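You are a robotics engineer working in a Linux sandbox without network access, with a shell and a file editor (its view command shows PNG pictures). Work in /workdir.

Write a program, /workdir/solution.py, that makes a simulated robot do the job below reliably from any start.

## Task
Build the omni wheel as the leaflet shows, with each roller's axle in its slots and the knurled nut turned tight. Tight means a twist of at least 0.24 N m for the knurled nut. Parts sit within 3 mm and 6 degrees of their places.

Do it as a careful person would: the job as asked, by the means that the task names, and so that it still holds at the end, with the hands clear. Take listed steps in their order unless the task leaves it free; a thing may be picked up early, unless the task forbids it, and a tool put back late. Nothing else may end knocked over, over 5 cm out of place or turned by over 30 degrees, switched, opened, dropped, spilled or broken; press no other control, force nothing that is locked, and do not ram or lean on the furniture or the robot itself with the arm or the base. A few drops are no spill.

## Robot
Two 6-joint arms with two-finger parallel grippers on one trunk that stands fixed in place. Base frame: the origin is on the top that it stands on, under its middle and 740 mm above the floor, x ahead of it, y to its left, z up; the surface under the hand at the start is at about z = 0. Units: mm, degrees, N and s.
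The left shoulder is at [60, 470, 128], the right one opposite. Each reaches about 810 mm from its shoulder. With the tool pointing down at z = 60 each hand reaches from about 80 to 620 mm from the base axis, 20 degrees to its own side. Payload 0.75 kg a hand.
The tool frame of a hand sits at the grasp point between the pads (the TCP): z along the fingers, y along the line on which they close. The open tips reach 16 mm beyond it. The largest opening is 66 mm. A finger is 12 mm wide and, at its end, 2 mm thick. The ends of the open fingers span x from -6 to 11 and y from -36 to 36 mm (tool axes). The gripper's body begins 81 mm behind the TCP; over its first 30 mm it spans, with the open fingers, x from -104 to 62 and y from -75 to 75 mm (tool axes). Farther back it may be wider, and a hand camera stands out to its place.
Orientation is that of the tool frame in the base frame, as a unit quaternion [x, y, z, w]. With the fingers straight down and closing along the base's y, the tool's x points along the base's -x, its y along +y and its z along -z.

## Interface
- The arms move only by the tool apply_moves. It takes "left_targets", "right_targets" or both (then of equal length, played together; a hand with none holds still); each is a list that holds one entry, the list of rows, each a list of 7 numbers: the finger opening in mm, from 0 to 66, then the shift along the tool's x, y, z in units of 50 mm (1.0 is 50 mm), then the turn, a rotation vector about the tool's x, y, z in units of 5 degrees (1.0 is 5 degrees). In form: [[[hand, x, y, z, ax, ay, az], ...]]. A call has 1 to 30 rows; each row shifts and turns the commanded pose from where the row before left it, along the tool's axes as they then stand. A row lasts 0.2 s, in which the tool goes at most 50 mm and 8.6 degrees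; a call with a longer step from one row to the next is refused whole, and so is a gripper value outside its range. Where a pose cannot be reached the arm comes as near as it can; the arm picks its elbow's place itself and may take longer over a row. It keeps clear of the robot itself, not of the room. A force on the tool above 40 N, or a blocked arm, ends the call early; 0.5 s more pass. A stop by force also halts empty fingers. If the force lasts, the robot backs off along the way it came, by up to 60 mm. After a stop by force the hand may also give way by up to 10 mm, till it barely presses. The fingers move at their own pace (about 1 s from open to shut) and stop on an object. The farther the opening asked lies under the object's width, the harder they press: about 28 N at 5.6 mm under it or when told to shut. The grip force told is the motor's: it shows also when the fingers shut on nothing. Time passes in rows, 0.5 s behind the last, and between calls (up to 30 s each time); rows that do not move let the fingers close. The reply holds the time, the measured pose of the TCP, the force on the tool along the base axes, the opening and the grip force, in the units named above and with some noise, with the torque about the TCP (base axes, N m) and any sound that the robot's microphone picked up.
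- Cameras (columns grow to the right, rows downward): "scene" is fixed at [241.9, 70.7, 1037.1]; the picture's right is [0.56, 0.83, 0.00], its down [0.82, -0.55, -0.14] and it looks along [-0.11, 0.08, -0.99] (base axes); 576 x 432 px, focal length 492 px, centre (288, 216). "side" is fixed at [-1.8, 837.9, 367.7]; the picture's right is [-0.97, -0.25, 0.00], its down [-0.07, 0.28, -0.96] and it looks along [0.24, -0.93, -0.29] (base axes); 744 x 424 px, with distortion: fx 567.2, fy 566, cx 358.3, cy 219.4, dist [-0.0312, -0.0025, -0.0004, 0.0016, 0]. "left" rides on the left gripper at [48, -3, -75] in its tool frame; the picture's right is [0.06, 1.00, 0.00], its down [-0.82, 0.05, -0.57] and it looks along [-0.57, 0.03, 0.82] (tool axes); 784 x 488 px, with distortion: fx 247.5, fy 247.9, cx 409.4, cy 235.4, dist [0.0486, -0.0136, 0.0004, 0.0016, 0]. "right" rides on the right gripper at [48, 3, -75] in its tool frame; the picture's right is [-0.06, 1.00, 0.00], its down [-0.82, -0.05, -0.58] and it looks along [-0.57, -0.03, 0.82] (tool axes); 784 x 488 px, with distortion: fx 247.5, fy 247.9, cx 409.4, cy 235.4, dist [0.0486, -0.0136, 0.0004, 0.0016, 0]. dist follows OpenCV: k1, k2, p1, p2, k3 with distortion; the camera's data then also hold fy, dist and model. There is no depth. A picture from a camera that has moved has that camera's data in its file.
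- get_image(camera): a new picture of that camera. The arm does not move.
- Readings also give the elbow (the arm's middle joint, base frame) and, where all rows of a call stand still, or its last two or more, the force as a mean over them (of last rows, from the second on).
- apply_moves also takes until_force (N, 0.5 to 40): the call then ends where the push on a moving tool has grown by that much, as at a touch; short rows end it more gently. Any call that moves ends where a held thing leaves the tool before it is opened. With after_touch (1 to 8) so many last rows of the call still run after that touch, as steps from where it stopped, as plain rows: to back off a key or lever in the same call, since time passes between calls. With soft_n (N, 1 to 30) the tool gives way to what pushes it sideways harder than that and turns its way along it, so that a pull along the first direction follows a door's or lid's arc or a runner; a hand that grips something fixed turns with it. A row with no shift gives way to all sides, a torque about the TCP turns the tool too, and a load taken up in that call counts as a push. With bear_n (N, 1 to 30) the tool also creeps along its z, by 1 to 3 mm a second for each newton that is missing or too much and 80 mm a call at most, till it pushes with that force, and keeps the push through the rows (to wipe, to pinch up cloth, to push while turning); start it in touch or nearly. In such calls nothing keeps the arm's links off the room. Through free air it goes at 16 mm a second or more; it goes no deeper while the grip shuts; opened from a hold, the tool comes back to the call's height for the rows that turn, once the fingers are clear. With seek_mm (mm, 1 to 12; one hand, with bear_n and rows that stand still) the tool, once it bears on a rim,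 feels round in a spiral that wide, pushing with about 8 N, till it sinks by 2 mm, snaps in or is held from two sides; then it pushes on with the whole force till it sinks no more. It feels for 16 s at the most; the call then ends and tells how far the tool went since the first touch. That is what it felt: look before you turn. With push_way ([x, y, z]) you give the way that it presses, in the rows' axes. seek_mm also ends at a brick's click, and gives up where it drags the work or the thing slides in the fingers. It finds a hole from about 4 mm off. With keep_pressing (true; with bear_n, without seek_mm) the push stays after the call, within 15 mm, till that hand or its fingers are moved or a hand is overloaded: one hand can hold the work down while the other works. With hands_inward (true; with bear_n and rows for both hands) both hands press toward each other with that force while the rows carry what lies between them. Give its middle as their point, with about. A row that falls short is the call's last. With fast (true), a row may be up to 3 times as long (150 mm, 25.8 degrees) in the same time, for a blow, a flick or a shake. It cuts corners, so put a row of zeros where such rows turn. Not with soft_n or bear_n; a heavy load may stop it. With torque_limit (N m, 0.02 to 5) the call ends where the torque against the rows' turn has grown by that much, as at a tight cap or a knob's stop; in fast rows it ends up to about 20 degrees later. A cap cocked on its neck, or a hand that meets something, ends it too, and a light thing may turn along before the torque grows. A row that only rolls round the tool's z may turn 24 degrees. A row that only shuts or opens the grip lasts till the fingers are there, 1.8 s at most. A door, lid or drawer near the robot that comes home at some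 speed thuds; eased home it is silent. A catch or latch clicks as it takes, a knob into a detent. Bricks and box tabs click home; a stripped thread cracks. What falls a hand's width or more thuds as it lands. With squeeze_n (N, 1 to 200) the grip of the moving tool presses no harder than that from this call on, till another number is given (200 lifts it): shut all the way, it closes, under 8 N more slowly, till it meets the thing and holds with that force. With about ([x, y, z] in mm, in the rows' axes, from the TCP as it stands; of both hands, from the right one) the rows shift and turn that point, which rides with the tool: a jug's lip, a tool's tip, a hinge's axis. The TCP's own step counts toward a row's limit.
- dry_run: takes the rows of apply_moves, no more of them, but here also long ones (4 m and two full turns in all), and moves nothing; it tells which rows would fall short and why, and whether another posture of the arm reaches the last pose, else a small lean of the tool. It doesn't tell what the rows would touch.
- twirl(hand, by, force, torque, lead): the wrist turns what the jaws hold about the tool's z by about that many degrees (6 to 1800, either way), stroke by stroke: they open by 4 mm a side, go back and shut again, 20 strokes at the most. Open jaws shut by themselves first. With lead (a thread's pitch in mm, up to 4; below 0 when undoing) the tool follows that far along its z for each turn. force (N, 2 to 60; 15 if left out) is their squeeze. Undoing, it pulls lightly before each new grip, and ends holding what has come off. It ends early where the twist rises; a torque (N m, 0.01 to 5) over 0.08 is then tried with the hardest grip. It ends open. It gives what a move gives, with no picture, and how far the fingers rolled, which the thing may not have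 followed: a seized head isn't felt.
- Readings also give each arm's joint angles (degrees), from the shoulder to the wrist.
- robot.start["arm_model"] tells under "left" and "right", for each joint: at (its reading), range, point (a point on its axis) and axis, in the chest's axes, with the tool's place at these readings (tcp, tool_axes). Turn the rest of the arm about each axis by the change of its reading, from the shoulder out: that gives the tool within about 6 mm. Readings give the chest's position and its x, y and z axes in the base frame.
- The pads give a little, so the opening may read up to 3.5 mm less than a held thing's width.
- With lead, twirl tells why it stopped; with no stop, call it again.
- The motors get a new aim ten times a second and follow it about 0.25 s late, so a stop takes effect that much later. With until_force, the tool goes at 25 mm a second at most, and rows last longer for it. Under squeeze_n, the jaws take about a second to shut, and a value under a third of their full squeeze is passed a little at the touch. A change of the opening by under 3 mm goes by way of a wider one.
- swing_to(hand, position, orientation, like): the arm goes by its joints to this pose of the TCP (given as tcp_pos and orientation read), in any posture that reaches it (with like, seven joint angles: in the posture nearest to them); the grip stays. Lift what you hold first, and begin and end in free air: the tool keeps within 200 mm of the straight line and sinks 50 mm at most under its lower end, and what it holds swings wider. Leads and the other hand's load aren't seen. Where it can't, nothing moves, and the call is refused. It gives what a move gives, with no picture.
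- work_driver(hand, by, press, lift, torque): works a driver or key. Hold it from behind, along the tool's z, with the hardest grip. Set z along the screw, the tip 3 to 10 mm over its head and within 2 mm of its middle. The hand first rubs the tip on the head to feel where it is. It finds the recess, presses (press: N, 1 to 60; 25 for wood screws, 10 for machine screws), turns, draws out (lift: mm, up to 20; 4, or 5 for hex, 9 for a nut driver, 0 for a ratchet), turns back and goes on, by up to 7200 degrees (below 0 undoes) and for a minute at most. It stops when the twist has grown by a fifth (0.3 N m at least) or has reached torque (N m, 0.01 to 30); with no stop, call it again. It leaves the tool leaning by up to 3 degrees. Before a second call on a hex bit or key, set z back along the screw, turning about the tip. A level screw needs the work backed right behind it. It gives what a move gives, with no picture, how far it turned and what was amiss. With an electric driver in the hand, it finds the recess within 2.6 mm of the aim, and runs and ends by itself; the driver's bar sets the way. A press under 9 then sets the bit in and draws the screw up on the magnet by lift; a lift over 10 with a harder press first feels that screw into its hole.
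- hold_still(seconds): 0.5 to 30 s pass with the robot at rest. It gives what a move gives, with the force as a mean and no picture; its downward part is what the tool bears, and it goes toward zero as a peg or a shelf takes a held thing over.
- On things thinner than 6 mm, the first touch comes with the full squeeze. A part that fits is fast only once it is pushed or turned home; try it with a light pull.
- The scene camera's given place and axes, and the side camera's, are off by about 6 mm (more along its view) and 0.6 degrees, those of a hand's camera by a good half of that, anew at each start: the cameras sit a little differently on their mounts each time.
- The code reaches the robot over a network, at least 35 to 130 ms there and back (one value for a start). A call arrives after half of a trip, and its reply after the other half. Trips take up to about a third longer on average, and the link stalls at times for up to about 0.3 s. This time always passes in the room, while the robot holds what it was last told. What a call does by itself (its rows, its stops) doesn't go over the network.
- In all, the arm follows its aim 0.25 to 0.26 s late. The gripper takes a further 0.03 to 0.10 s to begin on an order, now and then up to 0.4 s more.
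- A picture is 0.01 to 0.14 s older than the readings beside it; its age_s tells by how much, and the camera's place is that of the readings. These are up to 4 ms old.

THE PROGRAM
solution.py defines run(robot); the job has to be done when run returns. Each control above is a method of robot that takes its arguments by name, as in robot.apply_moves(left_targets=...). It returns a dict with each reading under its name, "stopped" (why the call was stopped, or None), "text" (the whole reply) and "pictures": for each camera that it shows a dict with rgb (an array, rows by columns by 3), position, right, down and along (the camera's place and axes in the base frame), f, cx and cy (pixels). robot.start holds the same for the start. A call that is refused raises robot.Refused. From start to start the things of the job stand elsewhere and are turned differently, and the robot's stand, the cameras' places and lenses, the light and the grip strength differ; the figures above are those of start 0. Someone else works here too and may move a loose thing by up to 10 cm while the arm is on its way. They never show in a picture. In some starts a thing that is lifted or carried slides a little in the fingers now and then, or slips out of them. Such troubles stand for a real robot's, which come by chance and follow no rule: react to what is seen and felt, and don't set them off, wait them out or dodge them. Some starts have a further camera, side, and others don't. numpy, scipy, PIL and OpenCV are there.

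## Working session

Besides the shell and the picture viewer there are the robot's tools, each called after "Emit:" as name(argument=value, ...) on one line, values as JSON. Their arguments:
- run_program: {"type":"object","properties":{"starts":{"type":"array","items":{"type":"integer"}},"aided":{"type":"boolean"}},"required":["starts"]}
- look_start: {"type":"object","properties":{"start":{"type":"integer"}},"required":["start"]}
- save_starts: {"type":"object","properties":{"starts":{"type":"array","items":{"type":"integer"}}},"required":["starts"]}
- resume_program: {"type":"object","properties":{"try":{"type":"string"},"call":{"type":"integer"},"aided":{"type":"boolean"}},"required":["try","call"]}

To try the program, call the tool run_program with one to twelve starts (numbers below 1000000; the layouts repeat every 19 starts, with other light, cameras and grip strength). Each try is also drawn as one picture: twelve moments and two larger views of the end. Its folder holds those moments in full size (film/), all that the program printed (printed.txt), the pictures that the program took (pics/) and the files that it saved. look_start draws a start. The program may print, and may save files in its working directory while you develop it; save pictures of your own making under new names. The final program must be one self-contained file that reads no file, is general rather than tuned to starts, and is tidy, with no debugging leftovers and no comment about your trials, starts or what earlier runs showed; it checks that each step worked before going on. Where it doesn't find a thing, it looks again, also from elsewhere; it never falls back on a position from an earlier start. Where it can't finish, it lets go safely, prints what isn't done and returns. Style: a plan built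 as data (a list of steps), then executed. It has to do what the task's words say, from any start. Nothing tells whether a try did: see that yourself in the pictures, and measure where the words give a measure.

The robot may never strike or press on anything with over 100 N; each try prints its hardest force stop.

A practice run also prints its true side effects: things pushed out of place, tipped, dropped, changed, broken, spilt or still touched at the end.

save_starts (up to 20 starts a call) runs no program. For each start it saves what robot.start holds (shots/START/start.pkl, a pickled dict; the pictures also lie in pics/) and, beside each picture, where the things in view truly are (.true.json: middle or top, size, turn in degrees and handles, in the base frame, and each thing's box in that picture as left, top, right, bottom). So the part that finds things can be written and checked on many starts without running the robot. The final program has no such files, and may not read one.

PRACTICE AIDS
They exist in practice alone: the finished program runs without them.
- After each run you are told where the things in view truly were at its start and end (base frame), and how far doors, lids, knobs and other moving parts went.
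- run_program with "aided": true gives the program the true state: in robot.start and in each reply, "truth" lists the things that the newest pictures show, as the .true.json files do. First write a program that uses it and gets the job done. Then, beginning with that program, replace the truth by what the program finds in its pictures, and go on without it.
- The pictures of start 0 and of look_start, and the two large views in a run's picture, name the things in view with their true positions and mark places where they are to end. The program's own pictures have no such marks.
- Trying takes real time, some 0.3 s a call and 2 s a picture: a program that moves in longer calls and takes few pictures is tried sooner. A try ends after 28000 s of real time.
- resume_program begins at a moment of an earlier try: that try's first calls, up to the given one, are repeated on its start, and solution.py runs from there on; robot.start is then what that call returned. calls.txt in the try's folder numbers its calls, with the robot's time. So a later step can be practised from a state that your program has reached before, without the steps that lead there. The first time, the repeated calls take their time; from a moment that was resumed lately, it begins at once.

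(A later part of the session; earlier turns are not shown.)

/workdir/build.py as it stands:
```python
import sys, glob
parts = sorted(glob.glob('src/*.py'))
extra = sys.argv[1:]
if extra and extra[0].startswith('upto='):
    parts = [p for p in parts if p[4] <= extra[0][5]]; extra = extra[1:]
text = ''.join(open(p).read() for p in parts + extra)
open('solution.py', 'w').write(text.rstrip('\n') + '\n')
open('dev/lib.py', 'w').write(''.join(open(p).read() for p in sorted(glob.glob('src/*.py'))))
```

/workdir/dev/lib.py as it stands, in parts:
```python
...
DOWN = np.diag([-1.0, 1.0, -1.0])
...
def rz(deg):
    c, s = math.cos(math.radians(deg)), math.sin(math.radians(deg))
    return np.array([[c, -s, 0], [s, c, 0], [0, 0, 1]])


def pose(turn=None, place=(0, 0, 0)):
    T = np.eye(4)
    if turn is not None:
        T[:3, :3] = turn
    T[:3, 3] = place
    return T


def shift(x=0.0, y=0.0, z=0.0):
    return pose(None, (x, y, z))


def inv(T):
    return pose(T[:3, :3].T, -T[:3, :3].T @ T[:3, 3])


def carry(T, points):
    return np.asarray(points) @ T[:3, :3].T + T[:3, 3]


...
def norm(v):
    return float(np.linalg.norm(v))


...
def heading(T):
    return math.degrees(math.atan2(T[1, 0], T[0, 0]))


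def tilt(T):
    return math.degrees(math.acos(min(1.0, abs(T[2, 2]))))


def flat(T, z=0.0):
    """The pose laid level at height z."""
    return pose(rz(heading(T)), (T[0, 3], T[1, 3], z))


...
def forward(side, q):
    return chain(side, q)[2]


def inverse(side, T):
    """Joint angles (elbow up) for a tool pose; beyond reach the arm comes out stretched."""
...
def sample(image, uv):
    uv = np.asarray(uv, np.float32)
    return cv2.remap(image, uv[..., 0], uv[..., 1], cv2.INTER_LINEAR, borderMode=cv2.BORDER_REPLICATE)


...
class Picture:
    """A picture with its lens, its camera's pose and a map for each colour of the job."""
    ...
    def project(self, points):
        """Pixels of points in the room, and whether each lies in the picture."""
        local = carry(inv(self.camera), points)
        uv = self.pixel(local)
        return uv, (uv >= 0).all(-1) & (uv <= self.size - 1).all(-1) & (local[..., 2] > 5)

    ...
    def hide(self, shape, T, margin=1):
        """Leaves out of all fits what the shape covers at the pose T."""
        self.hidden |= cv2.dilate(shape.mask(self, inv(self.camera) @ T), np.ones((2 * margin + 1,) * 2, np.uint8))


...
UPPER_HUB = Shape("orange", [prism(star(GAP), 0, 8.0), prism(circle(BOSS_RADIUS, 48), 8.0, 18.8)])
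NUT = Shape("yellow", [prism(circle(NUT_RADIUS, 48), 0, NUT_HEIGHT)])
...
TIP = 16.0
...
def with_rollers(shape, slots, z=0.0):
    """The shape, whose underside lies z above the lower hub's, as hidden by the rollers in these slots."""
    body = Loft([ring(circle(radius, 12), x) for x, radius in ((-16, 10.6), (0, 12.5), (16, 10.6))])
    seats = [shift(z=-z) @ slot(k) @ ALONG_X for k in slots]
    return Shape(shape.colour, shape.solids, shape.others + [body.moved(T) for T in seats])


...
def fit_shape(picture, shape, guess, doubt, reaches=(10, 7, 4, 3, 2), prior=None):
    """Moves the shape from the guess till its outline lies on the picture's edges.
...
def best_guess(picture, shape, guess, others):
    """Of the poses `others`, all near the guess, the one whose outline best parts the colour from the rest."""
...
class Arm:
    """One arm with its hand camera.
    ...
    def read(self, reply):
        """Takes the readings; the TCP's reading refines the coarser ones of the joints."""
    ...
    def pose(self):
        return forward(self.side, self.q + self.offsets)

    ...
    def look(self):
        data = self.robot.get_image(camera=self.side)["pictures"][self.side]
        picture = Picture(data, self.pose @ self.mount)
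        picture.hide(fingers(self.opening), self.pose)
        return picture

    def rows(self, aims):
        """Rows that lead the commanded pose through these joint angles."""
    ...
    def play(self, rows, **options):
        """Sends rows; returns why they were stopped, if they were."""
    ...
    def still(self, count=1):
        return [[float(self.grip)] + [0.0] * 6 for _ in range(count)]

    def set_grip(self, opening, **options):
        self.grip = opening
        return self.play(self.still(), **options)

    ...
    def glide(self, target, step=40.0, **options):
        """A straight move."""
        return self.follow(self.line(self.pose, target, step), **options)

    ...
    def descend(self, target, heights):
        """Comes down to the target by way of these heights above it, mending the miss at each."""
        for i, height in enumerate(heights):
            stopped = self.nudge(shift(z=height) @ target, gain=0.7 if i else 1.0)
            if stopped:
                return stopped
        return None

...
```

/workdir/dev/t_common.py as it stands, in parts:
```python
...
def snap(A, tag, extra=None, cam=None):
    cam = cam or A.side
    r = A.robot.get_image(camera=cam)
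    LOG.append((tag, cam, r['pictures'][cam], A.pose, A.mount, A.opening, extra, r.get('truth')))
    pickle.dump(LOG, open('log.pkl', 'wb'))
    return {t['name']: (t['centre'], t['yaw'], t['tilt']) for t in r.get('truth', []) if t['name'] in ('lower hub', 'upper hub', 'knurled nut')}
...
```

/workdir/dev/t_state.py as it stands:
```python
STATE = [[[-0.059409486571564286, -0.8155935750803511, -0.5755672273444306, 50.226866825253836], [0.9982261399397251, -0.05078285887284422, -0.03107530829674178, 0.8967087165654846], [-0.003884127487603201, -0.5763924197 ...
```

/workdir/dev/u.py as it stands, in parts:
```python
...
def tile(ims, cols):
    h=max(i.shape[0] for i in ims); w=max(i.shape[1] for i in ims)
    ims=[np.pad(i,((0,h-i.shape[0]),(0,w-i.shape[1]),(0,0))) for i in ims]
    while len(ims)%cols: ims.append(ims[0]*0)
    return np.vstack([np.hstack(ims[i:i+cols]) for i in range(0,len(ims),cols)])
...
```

View /workdir/v/pole.png

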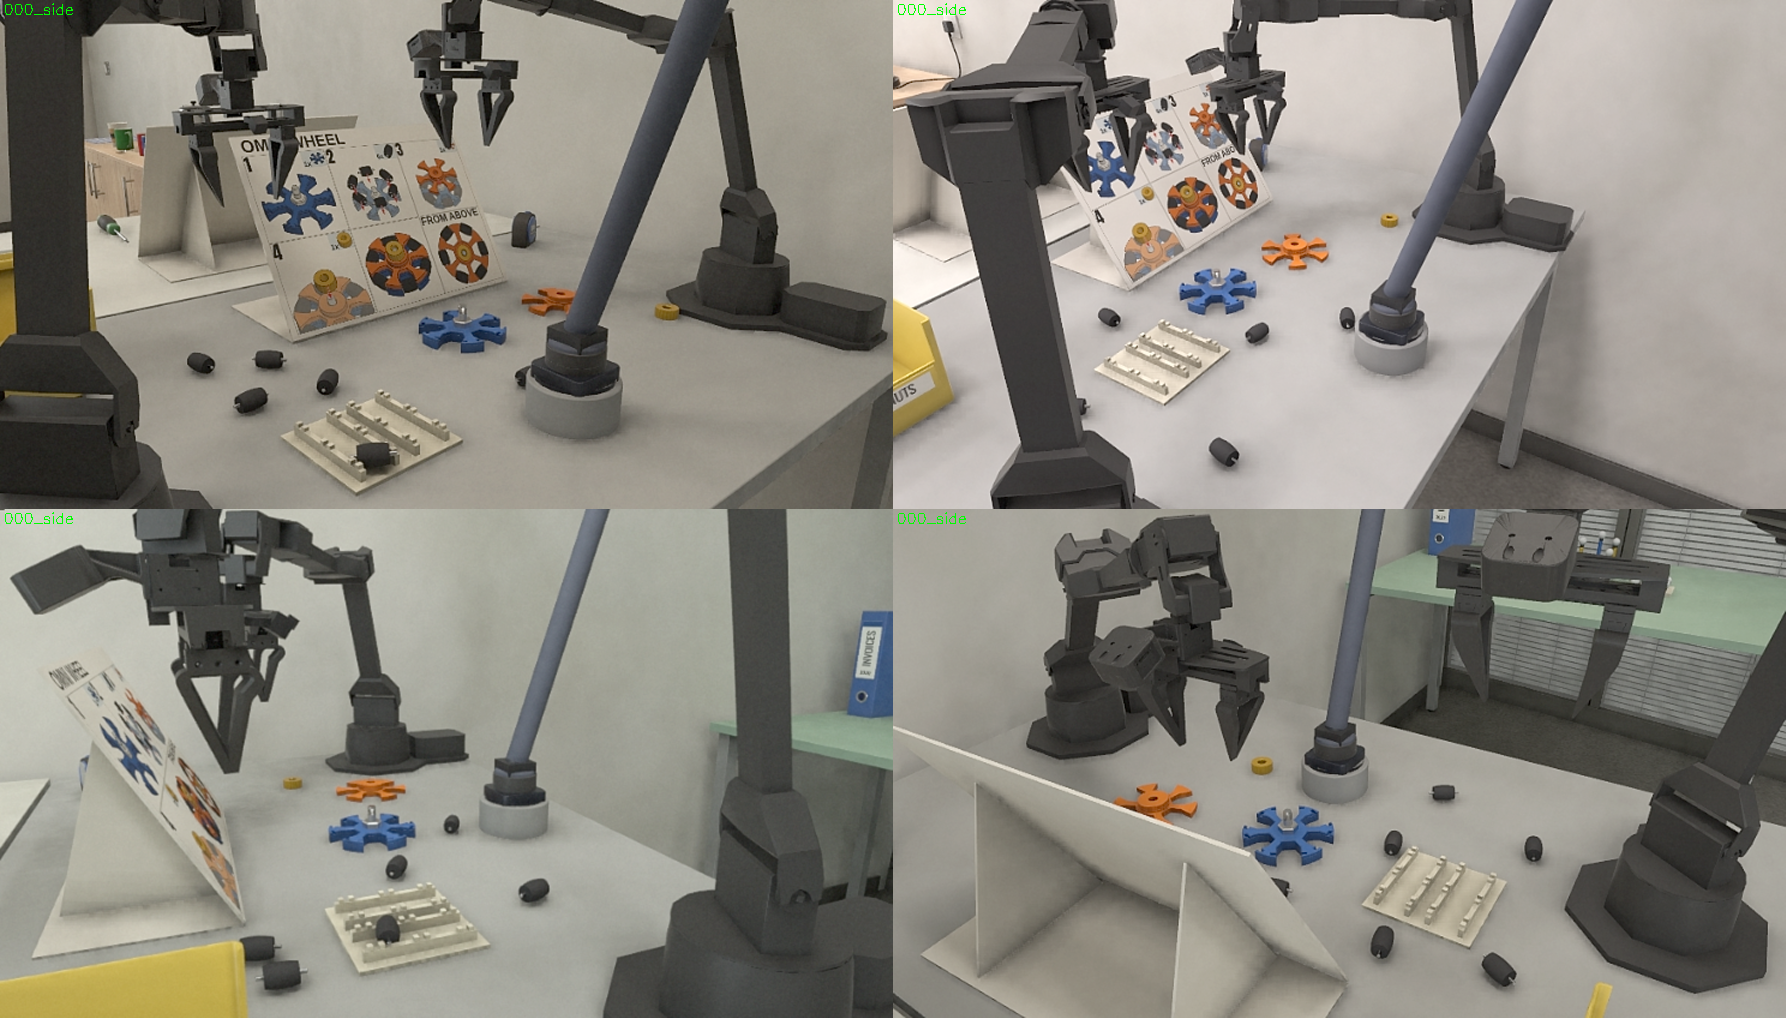

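```bash
cd /workdir && tail -3 runs/017_start4/calls.txt && cat > dev/t_nut2.py <<'EOF'
def run(robot):
    A = Arm(robot, 'right')
    A.mount, A.offsets, hub, _, P, rel = [np.array(x) for x in STATE]
    A.grip = 26
    def show(tag, pic=True):
        d = A.pose[:3, 3] - P[:3, 3]
        print(tag, d, round(A.q[5], 1), 'tilt %.1f' % tilt(A.pose), A.force, A.torque[2], A.opening, A.reply['right_grasp_force'], A.reply['stopped'], 'lead', A.aim - A.q,
              [(v[0][2], v[1]) for v in snap(A, tag).values()] if pic else '')
    def lead(F):
        z = forward(A.side, A.q)[2, 3]
        J = np.array([forward(A.side, A.q + .01 * e)[2, 3] - z for e in np.eye(6)]) * 100 * 57.3 / 1000
        return -F * J * np.array([0, .36, .22, 0, 0, 0])
    def roll(deg, per, **o):
        n = math.ceil(abs(deg) / per)
        A.command = A.command @ pose(rz(deg)); A.aim = inverse(A.side, A.command)
        return A.play([[float(A.grip), 0, 0, 0, 0, 0, deg / n / 5]] * n + A.still(3), **o)
    def lean(d):
        a = A.aim.copy(); return A.play(A.rows([a + d * k / 5 for k in (1, 2, 3, 4, 5)]) + A.still(3))
    A.play(A.still(3)); show('start')
    A.set_grip(0); show('hard')
    d = lead(24); lean(d); show('press')
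    for i in range(14):
        st = roll(2.5, 2.5); show('turn')
        if st: break
    lean(-d); show('ease')
EOF
python3 build.py dev/t_common.py dev/t_state.py dev/t_nut2.py
```

```text
328 450.2 s get_image
329 451.5 s apply_moves
330 451.6 s get_image
```

Emit:
resume_program(try="017_start4", call=329, aided=true)

```text
start 4: the program ran to its end; ended at 479 s after 36 calls; force stops 0; side effects: ow upper is still touched; ow nut is still touched; picture: runs/018_start4/film.png
truly, at the start (base frame, mm): lower hub middle [323.0, 7.0, 23.0], turned 22.0 degrees; roller middle [93.0, 149.0, 12.0], turned 86.0 degrees; roller middle [336.0, 121.0, 12.0], turned -11.0 degrees; roller middle [191.0, 48.0, 12.0], turned 12.0 degrees; roller middle [345.0, 355.0, 12.0], turned 32.0 degrees; roller middle [203.0, 359.0, 12.0], turned -53.0 degrees; roller middle [424.0, 209.0, 12.0], turned -71.0 degrees; upper hub middle [310.0, -191.0, 10.0], turned -37.0 degrees; knurled nut middle [313.0, -312.0, 8.0], turned 82.0 degrees; roller holder middle [305.0, 230.0, 10.0], turned -90.0 degrees; leaflet middle [587.0, 16.0, 133.0], turned -85.0 degrees; parts bin middle [590.0, 500.0, 63.0], turned -90.0 degrees
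truly, at the end (base frame, mm): lower hub middle [315.0, -2.0, 23.0], turned -25.0 degrees; roller middle [362.0, -24.0, 13.0], turned 65.0 degrees; roller middle [357.0, 29.0, 13.0], turned -55.0 degrees; roller middle [309.0, 50.0, 13.0], turned -175.0 degrees; roller middle [267.0, 20.0, 13.0], turned -115.0 degrees; roller middle [270.0, 330.0, 12.0], turned 68.0 degrees; roller middle [320.0, -54.0, 13.0], turned -175.0 degrees; upper hub middle [315.0, -2.0, 26.0], turned -85.0 degrees; knurled nut middle [315.0, -2.0, 44.0], turned -106.0 degrees; roller holder middle [305.0, 230.0, 10.0], turned -90.0 degrees; leaflet middle [587.0, 16.0, 133.0], turned -85.0 degrees; parts bin middle [590.0, 500.0, 63.0], turned -90.0 degrees
 -110.0 tilt 0.6 [-4.5 -7.6 25.4] 0.38 32.4 27.7 None lead [-0.02  4.23  1.54  0.03  0.03  2.  ] [(23.0, 7.0), (26.0, -53.0), (43.0, -72.0)]
turn [ -5.8   -8.95 -14.65] -107.6 tilt 0.6 [-3.5 -5.6 27.2] 0.37 32.4 26.8 None lead [-0.05  4.17  1.61 -0.08 -0.07  2.1 ] [(23.0, 5.0), (26.0, -55.0), (43.0, -75.0)]
turn [ -6.49  -8.62 -14.63] -105.1 tilt 0.7 [-1.8 -1.5 29.3] 0.41 32.4 27.2 None lead [-0.16  4.18  1.6   0.02 -0.08  2.1 ] [(23.0, 3.0), (26.0, -57.0), (43.0, -77.0)]
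turn [ -6.99  -8.22 -14.56] -102.9 tilt 0.6 [-5.  -7.4 24.8] 0.41 32.4 27.3 None lead [-0.19  4.18  1.61 -0.09 -0.07  2.4 ] [(23.0, 1.0), (26.0, -59.0), (43.0, -79.0)]
turn [ -7.59  -7.7  -14.46] -100.1 tilt 0.6 [-4.2 -5.2 28.1] 0.38 32.4 27.4 None lead [-0.27  4.17  1.66 -0.09 -0.08  2.1 ] [(23.0, -2.0), (26.0, -62.0), (43.0, -82.0)]
turn [ -8.08  -7.48 -14.45] -97.4 tilt 0.6 [-0.5  0.9 30.4] 0.49 32.4 27.1 None lead [-0.34  4.17  1.65 -0.08 -0.09  1.9 ] [(23.0, -5.0), (26.0, -65.0), (43.0, -85.0)]
turn [ -8.38  -7.17 -14.56] -95.3 tilt 0.6 [-1.7 -0.3 29.3] 0.47 32.4 27.0 None lead [-0.38  4.15  1.66 -0.09 -0.06  2.3 ] [(23.0, -7.0), (26.0, -67.0), (43.0, -87.0)]
turn [ -8.78  -6.96 -14.55] -92.8 tilt 0.6 [-1.6  1.7 29.5] 0.46 32.4 27.2 None lead [-0.43  4.13  1.7  -0.07 -0.11  2.3 ] [(23.0, -9.0), (26.0, -69.0), (43.0, -89.0)]
turn [ -9.18  -6.75 -14.76] -90.1 tilt 0.6 [-7.2 -8.8 25.4] 0.4 32.4 26.5 None lead [-0.47  4.11  1.7  -0.09 -0.1   2.1 ] [(23.0, -11.0), (26.0, -71.0), (43.0, -92.0)]
turn [ -9.47  -6.44 -14.76] -87.6 tilt 0.6 [-1.5 -0.9 29.3] 0.46 32.4 26.8 None lead [-0.51  4.08  1.75 -0.1  -0.13  2.1 ] [(23.0, -14.0), (26.0, -74.0), (43.0, -94.0)]
turn [ -9.67  -6.33 -14.86] -85.3 tilt 0.6 [-2.7 -0.5 30.3] 0.48 32.4 27.4 None lead [-0.55  4.07  1.75 -0.08 -0.13  2.3 ] [(23.0, -16.0), (26.0, -76.0), (43.0, -96.0)]
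turn [ -9.77  -6.43 -14.76] -82.9 tilt 0.7 [ 1.1  7.2 32.8] 0.54 32.4 27.0 None lead [-0.55  4.09  1.74 -0.08 -0.15  2.4 ] [(23.0, -18.0), (26.0, -78.0), (43.0, -99.0)]
turn [ -9.97  -6.33 -14.76] -80.0 tilt 0.6 [-1.8 -0.1 30.1] 0.52 32.4 26.6 None lead [-0.57  4.11  1.69 -0.09 -0.11  2.  ] [(23.0, -21.0), (26.0, -81.0), (43.0, -102.0)]
turn [ -9.97  -6.12 -14.76] -77.9 tilt 0.6 [ 1.2  7.5 32.3] 0.55 32.4 26.6 None lead [-0.58  4.1   1.71 -0.09 -0.08  2.4 ] [(23.0, -23.0), (26.0, -83.0), (43.0, -104.0)]
ease [ -6.89  -8.73 -14.16] -76.2 tilt 0.8 [1.5 3.7 0.4] 0.01 32.4 26.8 None lead [-0.16 -0.4   0.16 -0.08 -0.29  0.7 ] [(23.0, -25.0), (26.0, -85.0), (44.0, -106.0)]
```

```bash
cd /workdir && cat runs/018_start4/printed.txt
```

```text
start [ -5.    -8.95 -11.31] -110.6 tilt 0.4 [-1.6 -0.9 -0.4] -0.03 32.4 26.5 None lead [0.  0.  0.  0.  0.  0.1] [(23.0, 8.0), (26.0, -52.0), (44.0, -71.0)]
hard [ -5.    -8.95 -11.31] -110.6 tilt 0.4 [-1.  -0.9 -0.1] -0.04 32.4 26.6 None lead [0.  0.  0.  0.  0.  0.1] [(23.0, 8.0), (26.0, -52.0), (44.0, -71.0)]
press [ -4.81  -9.25 -14.5 ] -111.0 tilt 0.6 [ 1.   1.  28.8] 0.08 32.4 27.1 None lead [-0.    4.24  1.52  0.1   0.1   0.5 ] [(23.0, 8.0), (26.0, -52.0), (43.0, -71.0)]
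turn [ -5.2   -9.15 -14.42] -110.0 tilt 0.6 [-4.5 -7.6 25.4] 0.38 32.4 27.7 None lead [-0.02  4.23  1.54  0.03  0.03  2.  ] [(23.0, 7.0), (26.0, -53.0), (43.0, -72.0)]
turn [ -5.8   -8.95 -14.65] -107.6 tilt 0.6 [-3.5 -5.6 27.2] 0.37 32.4 26.8 None lead [-0.05  4.17  1.61 -0.08 -0.07  2.1 ] [(23.0, 5.0), (26.0, -55.0), (43.0, -75.0)]
turn [ -6.49  -8.62 -14.63] -105.1 tilt 0.7 [-1.8 -1.5 29.3] 0.41 32.4 27.2 None lead [-0.16  4.18  1.6   0.02 -0.08  2.1 ] [(23.0, 3.0), (26.0, -57.0), (43.0, -77.0)]
turn [ -6.99  -8.22 -14.56] -102.9 tilt 0.6 [-5.  -7.4 24.8] 0.41 32.4 27.3 None lead [-0.19  4.18  1.61 -0.09 -0.07  2.4 ] [(23.0, 1.0), (26.0, -59.0), (43.0, -79.0)]
turn [ -7.59  -7.7  -14.46] -100.1 tilt 0.6 [-4.2 -5.2 28.1] 0.38 32.4 27.4 None lead [-0.27  4.17  1.66 -0.09 -0.08  2.1 ] [(23.0, -2.0), (26.0, -62.0), (43.0, -82.0)]
turn [ -8.08  -7.48 -14.45] -97.4 tilt 0.6 [-0.5  0.9 30.4] 0.49 32.4 27.1 None lead [-0.34  4.17  1.65 -0.08 -0.09  1.9 ] [(23.0, -5.0), (26.0, -65.0), (43.0, -85.0)]
turn [ -8.38  -7.17 -14.56] -95.3 tilt 0.6 [-1.7 -0.3 29.3] 0.47 32.4 27.0 None lead [-0.38  4.15  1.66 -0.09 -0.06  2.3 ] [(23.0, -7.0), (26.0, -67.0), (43.0, -87.0)]
turn [ -8.78  -6.96 -14.55] -92.8 tilt 0.6 [-1.6  1.7 29.5] 0.46 32.4 27.2 None lead [-0.43  4.13  1.7  -0.07 -0.11  2.3 ] [(23.0, -9.0), (26.0, -69.0), (43.0, -89.0)]
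turn [ -9.18  -6.75 -14.76] -90.1 tilt 0.6 [-7.2 -8.8 25.4] 0.4 32.4 26.5 None lead [-0.47  4.11  1.7  -0.09 -0.1   2.1 ] [(23.0, -11.0), (26.0, -71.0), (43.0, -92.0)]
turn [ -9.47  -6.44 -14.76] -87.6 tilt 0.6 [-1.5 -0.9 29.3] 0.46 32.4 26.8 None lead [-0.51  4.08  1.75 -0.1  -0.13  2.1 ] [(23.0, -14.0), (26.0, -74.0), (43.0, -94.0)]
turn [ -9.67  -6.33 -14.86] -85.3 tilt 0.6 [-2.7 -0.5 30.3] 0.48 32.4 27.4 None lead [-0.55  4.07  1.75 -0.08 -0.13  2.3 ] [(23.0, -16.0), (26.0, -76.0), (43.0, -96.0)]
turn [ -9.77  -6.43 -14.76] -82.9 tilt 0.7 [ 1.1  7.2 32.8] 0.54 32.4 27.0 None lead [-0.55  4.09  1.74 -0.08 -0.15  2.4 ] [(23.0, -18.0), (26.0, -78.0), (43.0, -99.0)]
turn [ -9.97  -6.33 -14.76] -80.0 tilt 0.6 [-1.8 -0.1 30.1] 0.52 32.4 26.6 None lead [-0.57  4.11  1.69 -0.09 -0.11  2.  ] [(23.0, -21.0), (26.0, -81.0), (43.0, -102.0)]
turn [ -9.97  -6.12 -14.76] -77.9 tilt 0.6 [ 1.2  7.5 32.3] 0.55 32.4 26.6 None lead [-0.58  4.1   1.71 -0.09 -0.08  2.4 ] [(23.0, -23.0), (26.0, -83.0), (43.0, -104.0)]
ease [ -6.89  -8.73 -14.16] -76.2 tilt 0.8 [1.5 3.7 0.4] 0.01 32.4 26.8 None lead [-0.16 -0.4   0.16 -0.08 -0.29  0.7 ] [(23.0, -25.0), (26.0, -85.0), (44.0, -106.0)]
```

```bash
cd /workdir
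cat > dev/t_nut2.py <<'EOF'
def run(robot):
    A = Arm(robot, 'right')
    A.mount, A.offsets, hub, _, P, rel = [np.array(x) for x in STATE]
    A.grip = 26
    def show(tag, pic=True):
        d = A.pose[:3, 3] - P[:3, 3]
        print(tag, d, round(A.q[5], 1), 'tilt %.1f' % tilt(A.pose), A.force, A.torque[2], A.opening, A.reply['stopped'], 'lead', (A.aim - A.q)[[0, 5]],
              [v[1] for v in snap(A, tag).values()][::2] if pic else '')
    def lead(F):
        z = forward(A.side, A.q)[2, 3]
        J = np.array([forward(A.side, A.q + .01 * e)[2, 3] - z for e in np.eye(6)]) * 100 * 57.3 / 1000
        return -F * J * np.array([0, .36, .22, 0, 0, 0])
    def roll(deg, per, **o):
        n = math.ceil(abs(deg) / per)
        A.command = A.command @ pose(rz(deg)); A.aim = inverse(A.side, A.command)
        return A.play([[float(A.grip), 0, 0, 0, 0, 0, deg / n / 5]] * n + A.still(3), **o)
    def lean(d):
        a = A.aim.copy(); return A.play(A.rows([a + d * k / 3 for k in (1, 2, 3)]) + A.still(3))
    W = pose(rz(6), (329.5, -10.7, 16))
    def wheel():
        pic = A.look()
        g = best_guess(pic, with_rollers(UPPER_HUB, range(6), 16), W, [W @ pose(rz(a)) for a in range(-30, 30, 3)])
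        pic.hide(NUT, pose(None, W[:3, 3] + [0, 0, 20]), 4)
        h = fit_shape(pic, with_rollers(UPPER_HUB, range(6), 16), g, (3, 3, 2, .5, .5, 5))
        print('     wheel', h.pose[:3, 3], round(heading(h.pose), 1), h.count, round(h.share, 2), (inv(A.pose) @ h.pose)[:3, 3])
        W[:] = flat(h.pose, 16)
    def over(tip, x):
        T = A.pose.copy(); T[:2, 3] = W[:2, 3]; T[:3, :3] = rz(heading(T) + 180) @ DOWN; T[2, 3] = tip + TIP
        return T @ shift(-x)
    A.set_grip(44); A.glide(over(70, 0), 5); wheel(); A.descend(over(44, 2), (18, 10, 4, 0)); wheel()
    A.set_grip(0); show('hard')
    total = 0
    for F in (10, 4, 4, 3):
        d = lead(F); total = total + d; lean(d); show('press', False)
        roll(4, 1); show('  turn')
    lean(-total); show('ease'); wheel()
    A.set_grip(44); A.glide(over(80, 0), 5); A.set_grip(25); wheel(); A.descend(over(51, 3), (18, 10, 4, 0, -3)); wheel(); show('on top')
    total = 0
    for F in (15, 7, 7):
        d = lead(F); total = total + d; lean(d); show('press', False)
        roll(4, 1); show('  turn'); roll(4, 1); show('  turn')
    lean(-total); show('ease'); wheel()
EOF
python3 build.py dev/t_common.py dev/t_state.py dev/t_nut2.py
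```

```text
(no output)
```

Emit:
resume_program(try="017_start4", call=329, aided=true)

```text
start 4: the program ran to its end; ended at 517 s after 54 calls; force stops 1, the hardest at 40 N; side effects: none; picture: runs/019_start4/film.png
truly, at the start (base frame, mm): lower hub middle [323.0, 7.0, 23.0], turned 22.0 degrees; roller middle [93.0, 149.0, 12.0], turned 86.0 degrees; roller middle [336.0, 121.0, 12.0], turned -11.0 degrees; roller middle [191.0, 48.0, 12.0], turned 12.0 degrees; roller middle [345.0, 355.0, 12.0], turned 32.0 degrees; roller middle [203.0, 359.0, 12.0], turned -53.0 degrees; roller middle [424.0, 209.0, 12.0], turned -71.0 degrees; upper hub middle [310.0, -191.0, 10.0], turned -37.0 degrees; knurled nut middle [313.0, -312.0, 8.0], turned 82.0 degrees; roller holder middle [305.0, 230.0, 10.0], turned -90.0 degrees; leaflet middle [587.0, 16.0, 133.0], turned -85.0 degrees; parts bin middle [590.0, 500.0, 63.0], turned -90.0 degrees
truly, at the end (base frame, mm): lower hub middle [316.0, 1.0, 23.0], turned 2.0 degrees; roller middle [368.0, 4.0, 13.0], turned 92.0 degrees; roller middle [340.0, 48.0, 13.0], turned -28.0 degrees; roller middle [288.0, 45.0, 13.0], turned -148.0 degrees; roller middle [264.0, -1.0, 13.0], turned -88.0 degrees; roller middle [270.0, 330.0, 12.0], turned 68.0 degrees; roller middle [345.0, -42.0, 13.0], turned -148.0 degrees; upper hub middle [316.0, 1.0, 26.0], turned -58.0 degrees; knurled nut middle [316.0, 1.0, 43.0], turned -80.0 degrees; roller holder middle [305.0, 230.0, 10.0], turned -90.0 degrees; leaflet middle [587.0, 16.0, 133.0], turned -85.0 degrees; parts bin middle [590.0, 500.0, 63.0], turned -90.0 degrees
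0.0 32.4 None lead [0.02 0.59] [8.0, -71.0]
press [-8.46 -8.38 -8.22] -110.5 tilt 0.4 [-3.2 -7.3 15. ] 0.06 32.4 None lead [-0.02  0.59] 
  turn [-8.46 -8.28 -8.22] -108.1 tilt 0.4 [-1.7 -4.2 16.8] 0.39 32.4 None lead [-0.03  2.19] [8.0, -74.0]
press [-8.45 -8.25 -8.78] -107.4 tilt 0.5 [-0.4 -2.8 20.2] 0.33 32.4 None lead [-0.09  1.49] 
  turn [ -8.46  -8.17 -10.41] -103.5 tilt 0.5 [-2.4 -3.1 18.6] 0.32 32.8 None lead [-0.06  1.59] [8.0, -74.0]
press [ -8.68  -8.05 -12.11] -103.1 tilt 0.5 [ 3.4  6.3 24.3] 0.17 32.8 None lead [-0.09  1.19] 
  turn [ -8.78  -8.38 -14.46] -99.8 tilt 0.8 [ 5.1  9.3 28.8] 0.37 32.8 None lead [-0.05  1.89] [7.0, -75.0]
press [ -8.78  -8.37 -14.55] -99.5 tilt 0.7 [ 5.3 10.  34.9] 0.28 32.8 None lead [-0.05  1.59] 
  turn [ -9.58  -8.07 -14.48] -96.3 tilt 0.7 [-0.2 -0.5 28.4] 0.4 32.8 None lead [-0.1   2.39] [4.0, -78.0]
ease [-10.77  -7.53 -14.28] -94.5 tilt 0.7 [-1.1 -0.9 -0.2] 0.01 32.8 None lead [-0.24  0.59] [3.0, -80.0]
     wheel [327.51 -10.04  16.53] 1.1 208 0.75 [ 2.21 -0.39 35.89]
     wheel [329.47  -6.22  16.72] 1.1 154 0.66 [-0.37 -1.84 86.51]
     wheel [329.23  -6.42  16.42] 1.0 200 0.73 [ 2.93  1.15 50.62]
on top [-9.4  -2.67  0.34] -94.3 tilt 0.0 [ 3.8  5.1 13.3] -0.02 24.0 None lead [0.1  0.56] [2.0, -80.0]
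press [-9.22 -2.55  0.07] -94.3 tilt 0.5 [ 4.4  7.  33.1] 0.03 24.8 None lead [0.11 0.56] 
  turn [-8.52 -2.74  0.22] -91.0 tilt 0.6 [ 1.6  0.8 27.3] 0.19 24.4 None lead [0.12 1.26] [2.0, -80.0]
  turn [-7.72 -3.15  0.34] -87.2 tilt 0.6 [ 1.5  0.2 27. ] 0.17 24.0 None lead [0.18 1.46] [2.0, -80.0]
press [-7.73 -2.95  0.73] -87.1 tilt 0.8 [-2.4 -3.   0.3] -0.05 24.8 stopped in row 3 (right hand): the force on the tool passed its limit at 40 N (the readings are from after the stop); the commanded pose is now the measured one lead [0. 0.] 
  turn [-8.32 -4.24  0.84] -83.5 tilt 0.5 [-3.2 -5.3 -1.1] 0.04 24.8 None lead [-0.05  0.46] [2.0, -80.0]
  turn [-8.02 -4.15  1.15] -79.3 tilt 0.6 [-4.1 -6.7 -1.4] 0.03 24.8 None lead [-0.03  0.26] [2.0, -80.0]
press [-7.64 -3.23  0.46] -79.3 tilt 0.9 [-2.4 -3.7  7.5] -0.06 24.8 None lead [-0.04  0.26] 
  turn [-6.74 -3.95  0.48] -75.1 tilt 0.9 [-3.5 -7.4  4.9] 0.04 24.8 None lead [0.05 0.06] [2.0, -80.0]
  turn [-6.23 -4.38  0.47] -71.6 tilt 0.7 [ 4.9  5.8 13.4] 0.13 24.8 None lead [0.12 0.56] [2.0, -80.0]
ease [-4.9   1.39 33.1 ] -71.2 tilt 4.4 [ 1.5  0.5 -3.1] 0.08 24.8 None lead [-0.03  0.16] [2.0, -80.0]
     wheel [329.29  -5.66  16.9 ] 1.1 178 0.75 [ 3.16 11.62 82.22]
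```

```bash
cd /workdir && cat runs/019_start4/printed.txt
```

```text
     wheel [329.63 -10.28  16.73] 6.7 168 0.67 [-0.76  0.56 73.38]
     wheel [329.43 -10.73  16.56] 6.9 202 0.71 [ 1.55  0.79 43.23]
hard [-8.46 -8.29 -8.05] -110.5 tilt 0.3 [ -6.2 -11.4   0.4] 0.0 32.4 None lead [0.02 0.59] [8.0, -71.0]
press [-8.46 -8.38 -8.22] -110.5 tilt 0.4 [-3.2 -7.3 15. ] 0.06 32.4 None lead [-0.02  0.59] 
  turn [-8.46 -8.28 -8.22] -108.1 tilt 0.4 [-1.7 -4.2 16.8] 0.39 32.4 None lead [-0.03  2.19] [8.0, -74.0]
press [-8.45 -8.25 -8.78] -107.4 tilt 0.5 [-0.4 -2.8 20.2] 0.33 32.4 None lead [-0.09  1.49] 
  turn [ -8.46  -8.17 -10.41] -103.5 tilt 0.5 [-2.4 -3.1 18.6] 0.32 32.8 None lead [-0.06  1.59] [8.0, -74.0]
press [ -8.68  -8.05 -12.11] -103.1 tilt 0.5 [ 3.4  6.3 24.3] 0.17 32.8 None lead [-0.09  1.19] 
  turn [ -8.78  -8.38 -14.46] -99.8 tilt 0.8 [ 5.1  9.3 28.8] 0.37 32.8 None lead [-0.05  1.89] [7.0, -75.0]
press [ -8.78  -8.37 -14.55] -99.5 tilt 0.7 [ 5.3 10.  34.9] 0.28 32.8 None lead [-0.05  1.59] 
  turn [ -9.58  -8.07 -14.48] -96.3 tilt 0.7 [-0.2 -0.5 28.4] 0.4 32.8 None lead [-0.1   2.39] [4.0, -78.0]
ease [-10.77  -7.53 -14.28] -94.5 tilt 0.7 [-1.1 -0.9 -0.2] 0.01 32.8 None lead [-0.24  0.59] [3.0, -80.0]
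     wheel [327.51 -10.04  16.53] 1.1 208 0.75 [ 2.21 -0.39 35.89]
     wheel [329.47  -6.22  16.72] 1.1 154 0.66 [-0.37 -1.84 86.51]
     wheel [329.23  -6.42  16.42] 1.0 200 0.73 [ 2.93  1.15 50.62]
on top [-9.4  -2.67  0.34] -94.3 tilt 0.0 [ 3.8  5.1 13.3] -0.02 24.0 None lead [0.1  0.56] [2.0, -80.0]
press [-9.22 -2.55  0.07] -94.3 tilt 0.5 [ 4.4  7.  33.1] 0.03 24.8 None lead [0.11 0.56] 
  turn [-8.52 -2.74  0.22] -91.0 tilt 0.6 [ 1.6  0.8 27.3] 0.19 24.4 None lead [0.12 1.26] [2.0, -80.0]
  turn [-7.72 -3.15  0.34] -87.2 tilt 0.6 [ 1.5  0.2 27. ] 0.17 24.0 None lead [0.18 1.46] [2.0, -80.0]
press [-7.73 -2.95  0.73] -87.1 tilt 0.8 [-2.4 -3.   0.3] -0.05 24.8 stopped in row 3 (right hand): the force on the tool passed its limit at 40 N (the readings are from after the stop); the commanded pose is now the measured one lead [0. 0.] 
  turn [-8.32 -4.24  0.84] -83.5 tilt 0.5 [-3.2 -5.3 -1.1] 0.04 24.8 None lead [-0.05  0.46] [2.0, -80.0]
  turn [-8.02 -4.15  1.15] -79.3 tilt 0.6 [-4.1 -6.7 -1.4] 0.03 24.8 None lead [-0.03  0.26] [2.0, -80.0]
press [-7.64 -3.23  0.46] -79.3 tilt 0.9 [-2.4 -3.7  7.5] -0.06 24.8 None lead [-0.04  0.26] 
  turn [-6.74 -3.95  0.48] -75.1 tilt 0.9 [-3.5 -7.4  4.9] 0.04 24.8 None lead [0.05 0.06] [2.0, -80.0]
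  turn [-6.23 -4.38  0.47] -71.6 tilt 0.7 [ 4.9  5.8 13.4] 0.13 24.8 None lead [0.12 0.56] [2.0, -80.0]
ease [-4.9   1.39 33.1 ] -71.2 tilt 4.4 [ 1.5  0.5 -3.1] 0.08 24.8 None lead [-0.03  0.16] [2.0, -80.0]
     wheel [329.29  -5.66  16.9 ] 1.1 178 0.75 [ 3.16 11.62 82.22]
```

```bash
cd /workdir
python3 - <<'EOF'
s=open('/workdir/dev/t_nut2.py').read()
i=s.index("    A.set_grip(0); show('hard')")
s=s[:i]+'''    A.set_grip(0); show('hard')
    total = 0
    for F in (3, 2, 2, 2, 2, 2):
        d = lead(F); total = total + d; lean(d); show('press', False)
        for k in range(3):
            roll(3, 1)
            a = A.torque[2]; A.play(A.still(6)); b = A.torque[2]
            show('  turn %.2f %.2f' % (a, b))
    lean(-total); show('ease'); wheel()
'''
open('/workdir/dev/t_nut2.py','w').write(s)
EOF
python3 build.py dev/t_common.py dev/t_state.py dev/t_nut2.py
```

```text
(no output)
```

Emit:
resume_program(try="017_start4", call=329, aided=true)

```text
start 4: the program ran to its end; ended at 545 s after 73 calls; force stops 0; side effects: ow nut is still touched; picture: runs/020_start4/film.png
truly, at the start (base frame, mm): lower hub middle [323.0, 7.0, 23.0], turned 22.0 degrees; roller middle [93.0, 149.0, 12.0], turned 86.0 degrees; roller middle [336.0, 121.0, 12.0], turned -11.0 degrees; roller middle [191.0, 48.0, 12.0], turned 12.0 degrees; roller middle [345.0, 355.0, 12.0], turned 32.0 degrees; roller middle [203.0, 359.0, 12.0], turned -53.0 degrees; roller middle [424.0, 209.0, 12.0], turned -71.0 degrees; upper hub middle [310.0, -191.0, 10.0], turned -37.0 degrees; knurled nut middle [313.0, -312.0, 8.0], turned 82.0 degrees; roller holder middle [305.0, 230.0, 10.0], turned -90.0 degrees; leaflet middle [587.0, 16.0, 133.0], turned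 -85.0 degrees; parts bin middle [590.0, 500.0, 63.0], turned -90.0 degrees
truly, at the end (base frame, mm): lower hub middle [313.0, -3.0, 23.0], turned -17.0 degrees; roller middle [363.0, -18.0, 13.0], turned 73.0 degrees; roller middle [352.0, 32.0, 13.0], turned -48.0 degrees; roller middle [301.0, 48.0, 13.0], turned -167.0 degrees; roller middle [263.0, 12.0, 13.0], turned -107.0 degrees; roller middle [270.0, 330.0, 12.0], turned 68.0 degrees; roller middle [325.0, -54.0, 13.0], turned -168.0 degrees; upper hub middle [313.0, -3.0, 26.0], turned -78.0 degrees; knurled nut middle [313.0, -3.0, 44.0], turned -103.0 degrees; roller holder middle [305.0, 230.0, 10.0], turned -90.0 degrees; leaflet middle [587.0, 16.0, 133.0], turned -85.0 degrees; parts bin middle [590.0, 500.0, 63.0], turned -90.0 degrees
 None lead [-0.07  1.47] [2.0, -79.0]
press [-9.36 -6.94 -5.82] -102.4 tilt 0.2 [-1.5 -3.1 10.9] 0.22 32.4 None lead [-0.15  1.17] 
  turn 0.32 0.30 [-9.66 -6.74 -5.84] -99.9 tilt 0.1 [-0.1 -2.1 12.2] 0.3 32.4 None lead [-0.15  1.67] [0.0, -82.0]
  turn 0.29 0.24 [-9.96 -6.96 -5.87] -96.6 tilt 0.1 [-2.5 -3.4  9.9] 0.24 32.4 None lead [-0.13  1.37] [-3.0, -85.0]
  turn 0.26 0.28 [-10.16  -6.84  -6.05] -93.5 tilt 0.0 [-1.5 -2.3 10.2] 0.28 32.4 None lead [-0.18  1.27] [-6.0, -88.0]
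press [-10.16  -6.86  -6.08] -93.4 tilt 0.1 [-4.4 -6.9 11.5] 0.2 32.4 None lead [-0.15  1.17] 
  turn 0.33 0.28 [-10.24  -6.93  -6.34] -90.4 tilt 0.2 [-0.5 -0.6 14.3] 0.28 32.4 None lead [-0.23  1.17] [-8.0, -90.0]
  turn 0.36 0.29 [-10.25  -6.53  -6.63] -87.9 tilt 0.2 [-1.8 -3.6 13.1] 0.29 32.4 None lead [-0.25  1.67] [-10.0, -93.0]
  turn 0.32 0.23 [-10.55  -6.74  -6.97] -84.9 tilt 0.3 [-4.5 -4.9 11.3] 0.23 32.4 None lead [-0.23  1.67] [-12.0, -95.0]
press [-10.46  -6.74  -7.07] -84.7 tilt 0.1 [ 2.9  6.9 21.3] 0.33 32.4 None lead [-0.19  1.47] 
  turn 0.31 0.26 [-10.85  -7.14  -7.17] -81.8 tilt 0.3 [-3.7 -5.2 14.7] 0.26 32.8 None lead [-0.23  1.57] [-14.0, -98.0]
  turn 0.35 0.29 [-10.57  -6.94  -8.09] -78.7 tilt 0.2 [ 2.1  5.4 19.7] 0.29 32.8 None lead [-0.18  1.47] [-15.0, -99.0]
  turn 0.37 0.29 [-10.76  -7.36  -8.4 ] -76.1 tilt 0.4 [-3.4 -4.7 14.3] 0.29 32.8 None lead [-0.18  1.87] [-17.0, -101.0]
press [-10.76  -7.35  -8.5 ] -75.9 tilt 0.4 [-1.3  1.2 18. ] 0.35 32.8 None lead [-0.18  1.67] 
  turn 0.34 0.31 [-10.66  -7.46  -9.2 ] -72.8 tilt 0.4 [-0.5  0.8 18.1] 0.31 32.8 None lead [-0.16  1.57] [-17.0, -102.0]
  turn 0.26 0.20 [-10.57  -7.25 -10.3 ] -69.3 tilt 0.4 [ 0.1  2.6 19.7] 0.2 32.8 None lead [-0.17  1.07] [-17.0, -102.0]
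  turn 0.27 0.19 [-10.48  -7.15 -11.2 ] -66.4 tilt 0.4 [ 2.9  5.7 18.4] 0.19 32.8 None lead [-0.16  1.17] [-17.0, -102.0]
press [-10.47  -7.25 -11.31] -66.1 tilt 0.4 [-3.1 -4.2 16.6] 0.19 32.8 None lead [-0.16  0.87] 
  turn 0.17 0.11 [-10.68  -7.15 -12.22] -63.2 tilt 0.5 [-2.6 -2.  16.3] 0.11 32.4 None lead [-0.18  0.97] [-17.0, -102.0]
  turn 0.05 0.03 [-10.47  -7.16 -13.23] -59.8 tilt 0.7 [-2.2 -3.6 15.2] 0.03 32.0 None lead [-0.16  0.57] [-17.0, -102.0]
  turn 0.27 0.22 [-10.18  -7.25 -13.7 ] -57.4 tilt 0.6 [ 1.8  4.  17.2] 0.22 32.0 None lead [-0.17  1.17] [-17.0, -102.0]
ease [-10.58  -7.46 -13.52] -56.9 tilt 0.7 [-0.3 -1.3 -0.2] 0.08 32.0 None lead [-0.16  0.67] [-17.0, -103.0]
     wheel [326.47 -10.67  16.55] 2.2 44 0.16 [ 1.56 -0.29 36.63]
```

```bash
cd /workdir && cat runs/020_start4/printed.txt | head -16
```

```text
     wheel [329.57 -10.37  16.84] 6.7 162 0.64 [-0.89  0.67 73.97]
     wheel [329.42 -10.64  16.57] 6.8 199 0.69 [ 2.01  1.72 44.89]
hard [-8.77 -7.27 -5.54] -110.6 tilt 0.1 [ 0.  -0.3  6.5] 0.03 32.4 None lead [-0.04  0.37] [8.0, -71.0]
press [-8.77 -7.37 -5.53] -110.7 tilt 0.2 [-3.9 -6.   5.5] 0.03 32.4 None lead [-0.03  0.47] 
  turn 0.26 0.26 [-9.17 -7.16 -5.54] -108.7 tilt 0.2 [ 0.1 -0.2  8.5] 0.26 32.4 None lead [-0.08  1.47] [7.0, -73.0]
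  turn 0.25 0.24 [-9.07 -7.16 -5.64] -105.7 tilt 0.1 [-2.6 -4.   8.1] 0.24 32.4 None lead [-0.07  1.47] [4.0, -76.0]
  turn 0.21 0.22 [-9.27 -6.87 -5.77] -102.7 tilt 0.2 [-1.2 -3.3  7.9] 0.22 32.4 None lead [-0.07  1.47] [2.0, -79.0]
press [-9.36 -6.94 -5.82] -102.4 tilt 0.2 [-1.5 -3.1 10.9] 0.22 32.4 None lead [-0.15  1.17] 
  turn 0.32 0.30 [-9.66 -6.74 -5.84] -99.9 tilt 0.1 [-0.1 -2.1 12.2] 0.3 32.4 None lead [-0.15  1.67] [0.0, -82.0]
  turn 0.29 0.24 [-9.96 -6.96 -5.87] -96.6 tilt 0.1 [-2.5 -3.4  9.9] 0.24 32.4 None lead [-0.13  1.37] [-3.0, -85.0]
  turn 0.26 0.28 [-10.16  -6.84  -6.05] -93.5 tilt 0.0 [-1.5 -2.3 10.2] 0.28 32.4 None lead [-0.18  1.27] [-6.0, -88.0]
press [-10.16  -6.86  -6.08] -93.4 tilt 0.1 [-4.4 -6.9 11.5] 0.2 32.4 None lead [-0.15  1.17] 
  turn 0.33 0.28 [-10.24  -6.93  -6.34] -90.4 tilt 0.2 [-0.5 -0.6 14.3] 0.28 32.4 None lead [-0.23  1.17] [-8.0, -90.0]
  turn 0.36 0.29 [-10.25  -6.53  -6.63] -87.9 tilt 0.2 [-1.8 -3.6 13.1] 0.29 32.4 None lead [-0.25  1.67] [-10.0, -93.0]
  turn 0.32 0.23 [-10.55  -6.74  -6.97] -84.9 tilt 0.3 [-4.5 -4.9 11.3] 0.23 32.4 None lead [-0.23  1.67] [-12.0, -95.0]
press [-10.46  -6.74  -7.07] -84.7 tilt 0.1 [ 2.9  6.9 21.3] 0.33 32.4 None lead [-0.19  1.47] 
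```

```bash
cd /workdir && cat dev/hand.py; cat > dev/hand2.py <<'EOF'
from u import *
# rectify side pictures into the hand's x-z plane, choose those seen most squarely
c=[]
for st in range(19):
    S=pickle.load(open(f'../shots/{st}/start.pkl','rb'))
    for cam in ('side','scene'):
        pic=Picture(S['pictures'][cam])
        for side in ('left','right'):
            T=pose(Rotation.from_quat(S[side+'_orientation']).as_matrix(), S[side+'_tcp_pos'])
            e=(inv(T)@pic.camera)[:3,3]-[0,0,-100]
            uv,ok=pic.project(carry(T,np.array([[0,0,16],[0,0,-180.]])))
            if ok.all(): c.append((abs(e[1])/norm(e),abs(e[0])/norm(e),norm(e),st,cam,side,pic,T))
ims=[]
for ax in (0,1):
  for v in sorted(c,key=lambda v:-v[ax]+v[2]/8000)[:4]:
    print(v[:6]); pic,T=v[6:]
    a,z=np.meshgrid(np.arange(-130,130,.6),np.arange(-230,30,.6))
    P=np.stack([a,0*a,z] if ax==0 else [0*a,a,z],-1)
    im=sample(pic.image,pic.project(carry(T,P))[0]); im=(255*(im/255)**.55).astype(np.uint8)[...,::-1].copy()
    for k in range(-120,130,20):
        x=int((k+130)/.6); im[::4,x]=(0,255,0) if k else (0,0,255)
    for k in range(-220,30,20):
        y=int((k+230)/.6); im[y,::4]=(0,255,0) if k%100 else (0,0,255)
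    ims.append(im)
cv2.imwrite('../v/hand2.png',tile(ims,4))
EOF
cd dev && python3 hand2.py
```

```text
import sys; sys.path.insert(0,'dev')
from fit_lower import *
LOG=pickle.load(open('runs/005_start4/log.pkl','rb'))
def plane(pic,T,o,u,v,nu,nv,res):
    a,b=np.meshgrid(np.arange(nu/res)*res,np.arange(nv/res)*res)
    return grab(pic.im,pic.px(ap(T,np.array(o)+a[...,None]*np.array(u)+b[...,None]*np.array(v))))
def grid(im,res,u0,v0,st=20):
    im=(255*(np.clip(im*1.3,0,255)/255)**.7).astype(np.uint8)[...,::-1].copy()
    for i in range(0,int(im.shape[1]*res)+1,st):
        cv2.line(im,(int(i/res),0),(int(i/res),im.shape[0]),(0,160,0)); cv2.putText(im,str(u0+i),(int(i/res)-12,12),0,.35,(0,0,255))
    for i in range(0,int(im.shape[0]*res)+1,st):
        cv2.line(im,(0,int(i/res)),(im.shape[1],int(i/res)),(0,160,0)); cv2.putText(im,str(v0+i),(0,int(i/res)+4),0,.35,(0,0,255))
    return im
if __name__=='__main__':
    out=[]
    for l,u in ((LOG[0],(1,0,0)),(LOG[1],(0,1,0))):
        pic=Pic(l[2]); r=l[3]; T=inv(pic.T)@pose(Rot.from_quat(r['right_orientation']).as_matrix(), r['right_tcp_pos'])
        out.append(grid(plane(pic,T,np.array(u)*-160+[0,0,-260],u,(0,0,1),300,300,.5),.5,-160,-260))
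    cv2.imwrite('v/a.png',tile(out,2))
(np.float64(0.992331521859397), np.float64(0.12360322035642679), 869.2781102729105, 1, 'side', 'right')
(np.float64(0.9553578788418144), np.float64(0.27722677915997435), 633.4717696945952, 16, 'side', 'left')
(np.float64(0.9573570248275327), np.float64(0.2874236133922712), 695.1443967819324, 5, 'side', 'left')
(np.float64(0.9818950661734259), np.float64(0.1712094309465062), 893.6564608216364, 15, 'side', 'right')
(np.float64(0.30515781308110945), np.float64(0.9470156500173528), 858.0994886913682, 10, 'side', 'left')
(np.float64(0.34741533193674823), np.float64(0.9352265801407401), 922.605923080796, 6, 'side', 'left')
(np.float64(0.3954157179919699), np.float64(0.9174344530060695), 863.9799981972737, 8, 'side', 'left')
(np.float64(0.4846313333318219), np.float64(0.8575268553683454), 761.483419367724, 9, 'side', 'left')
```

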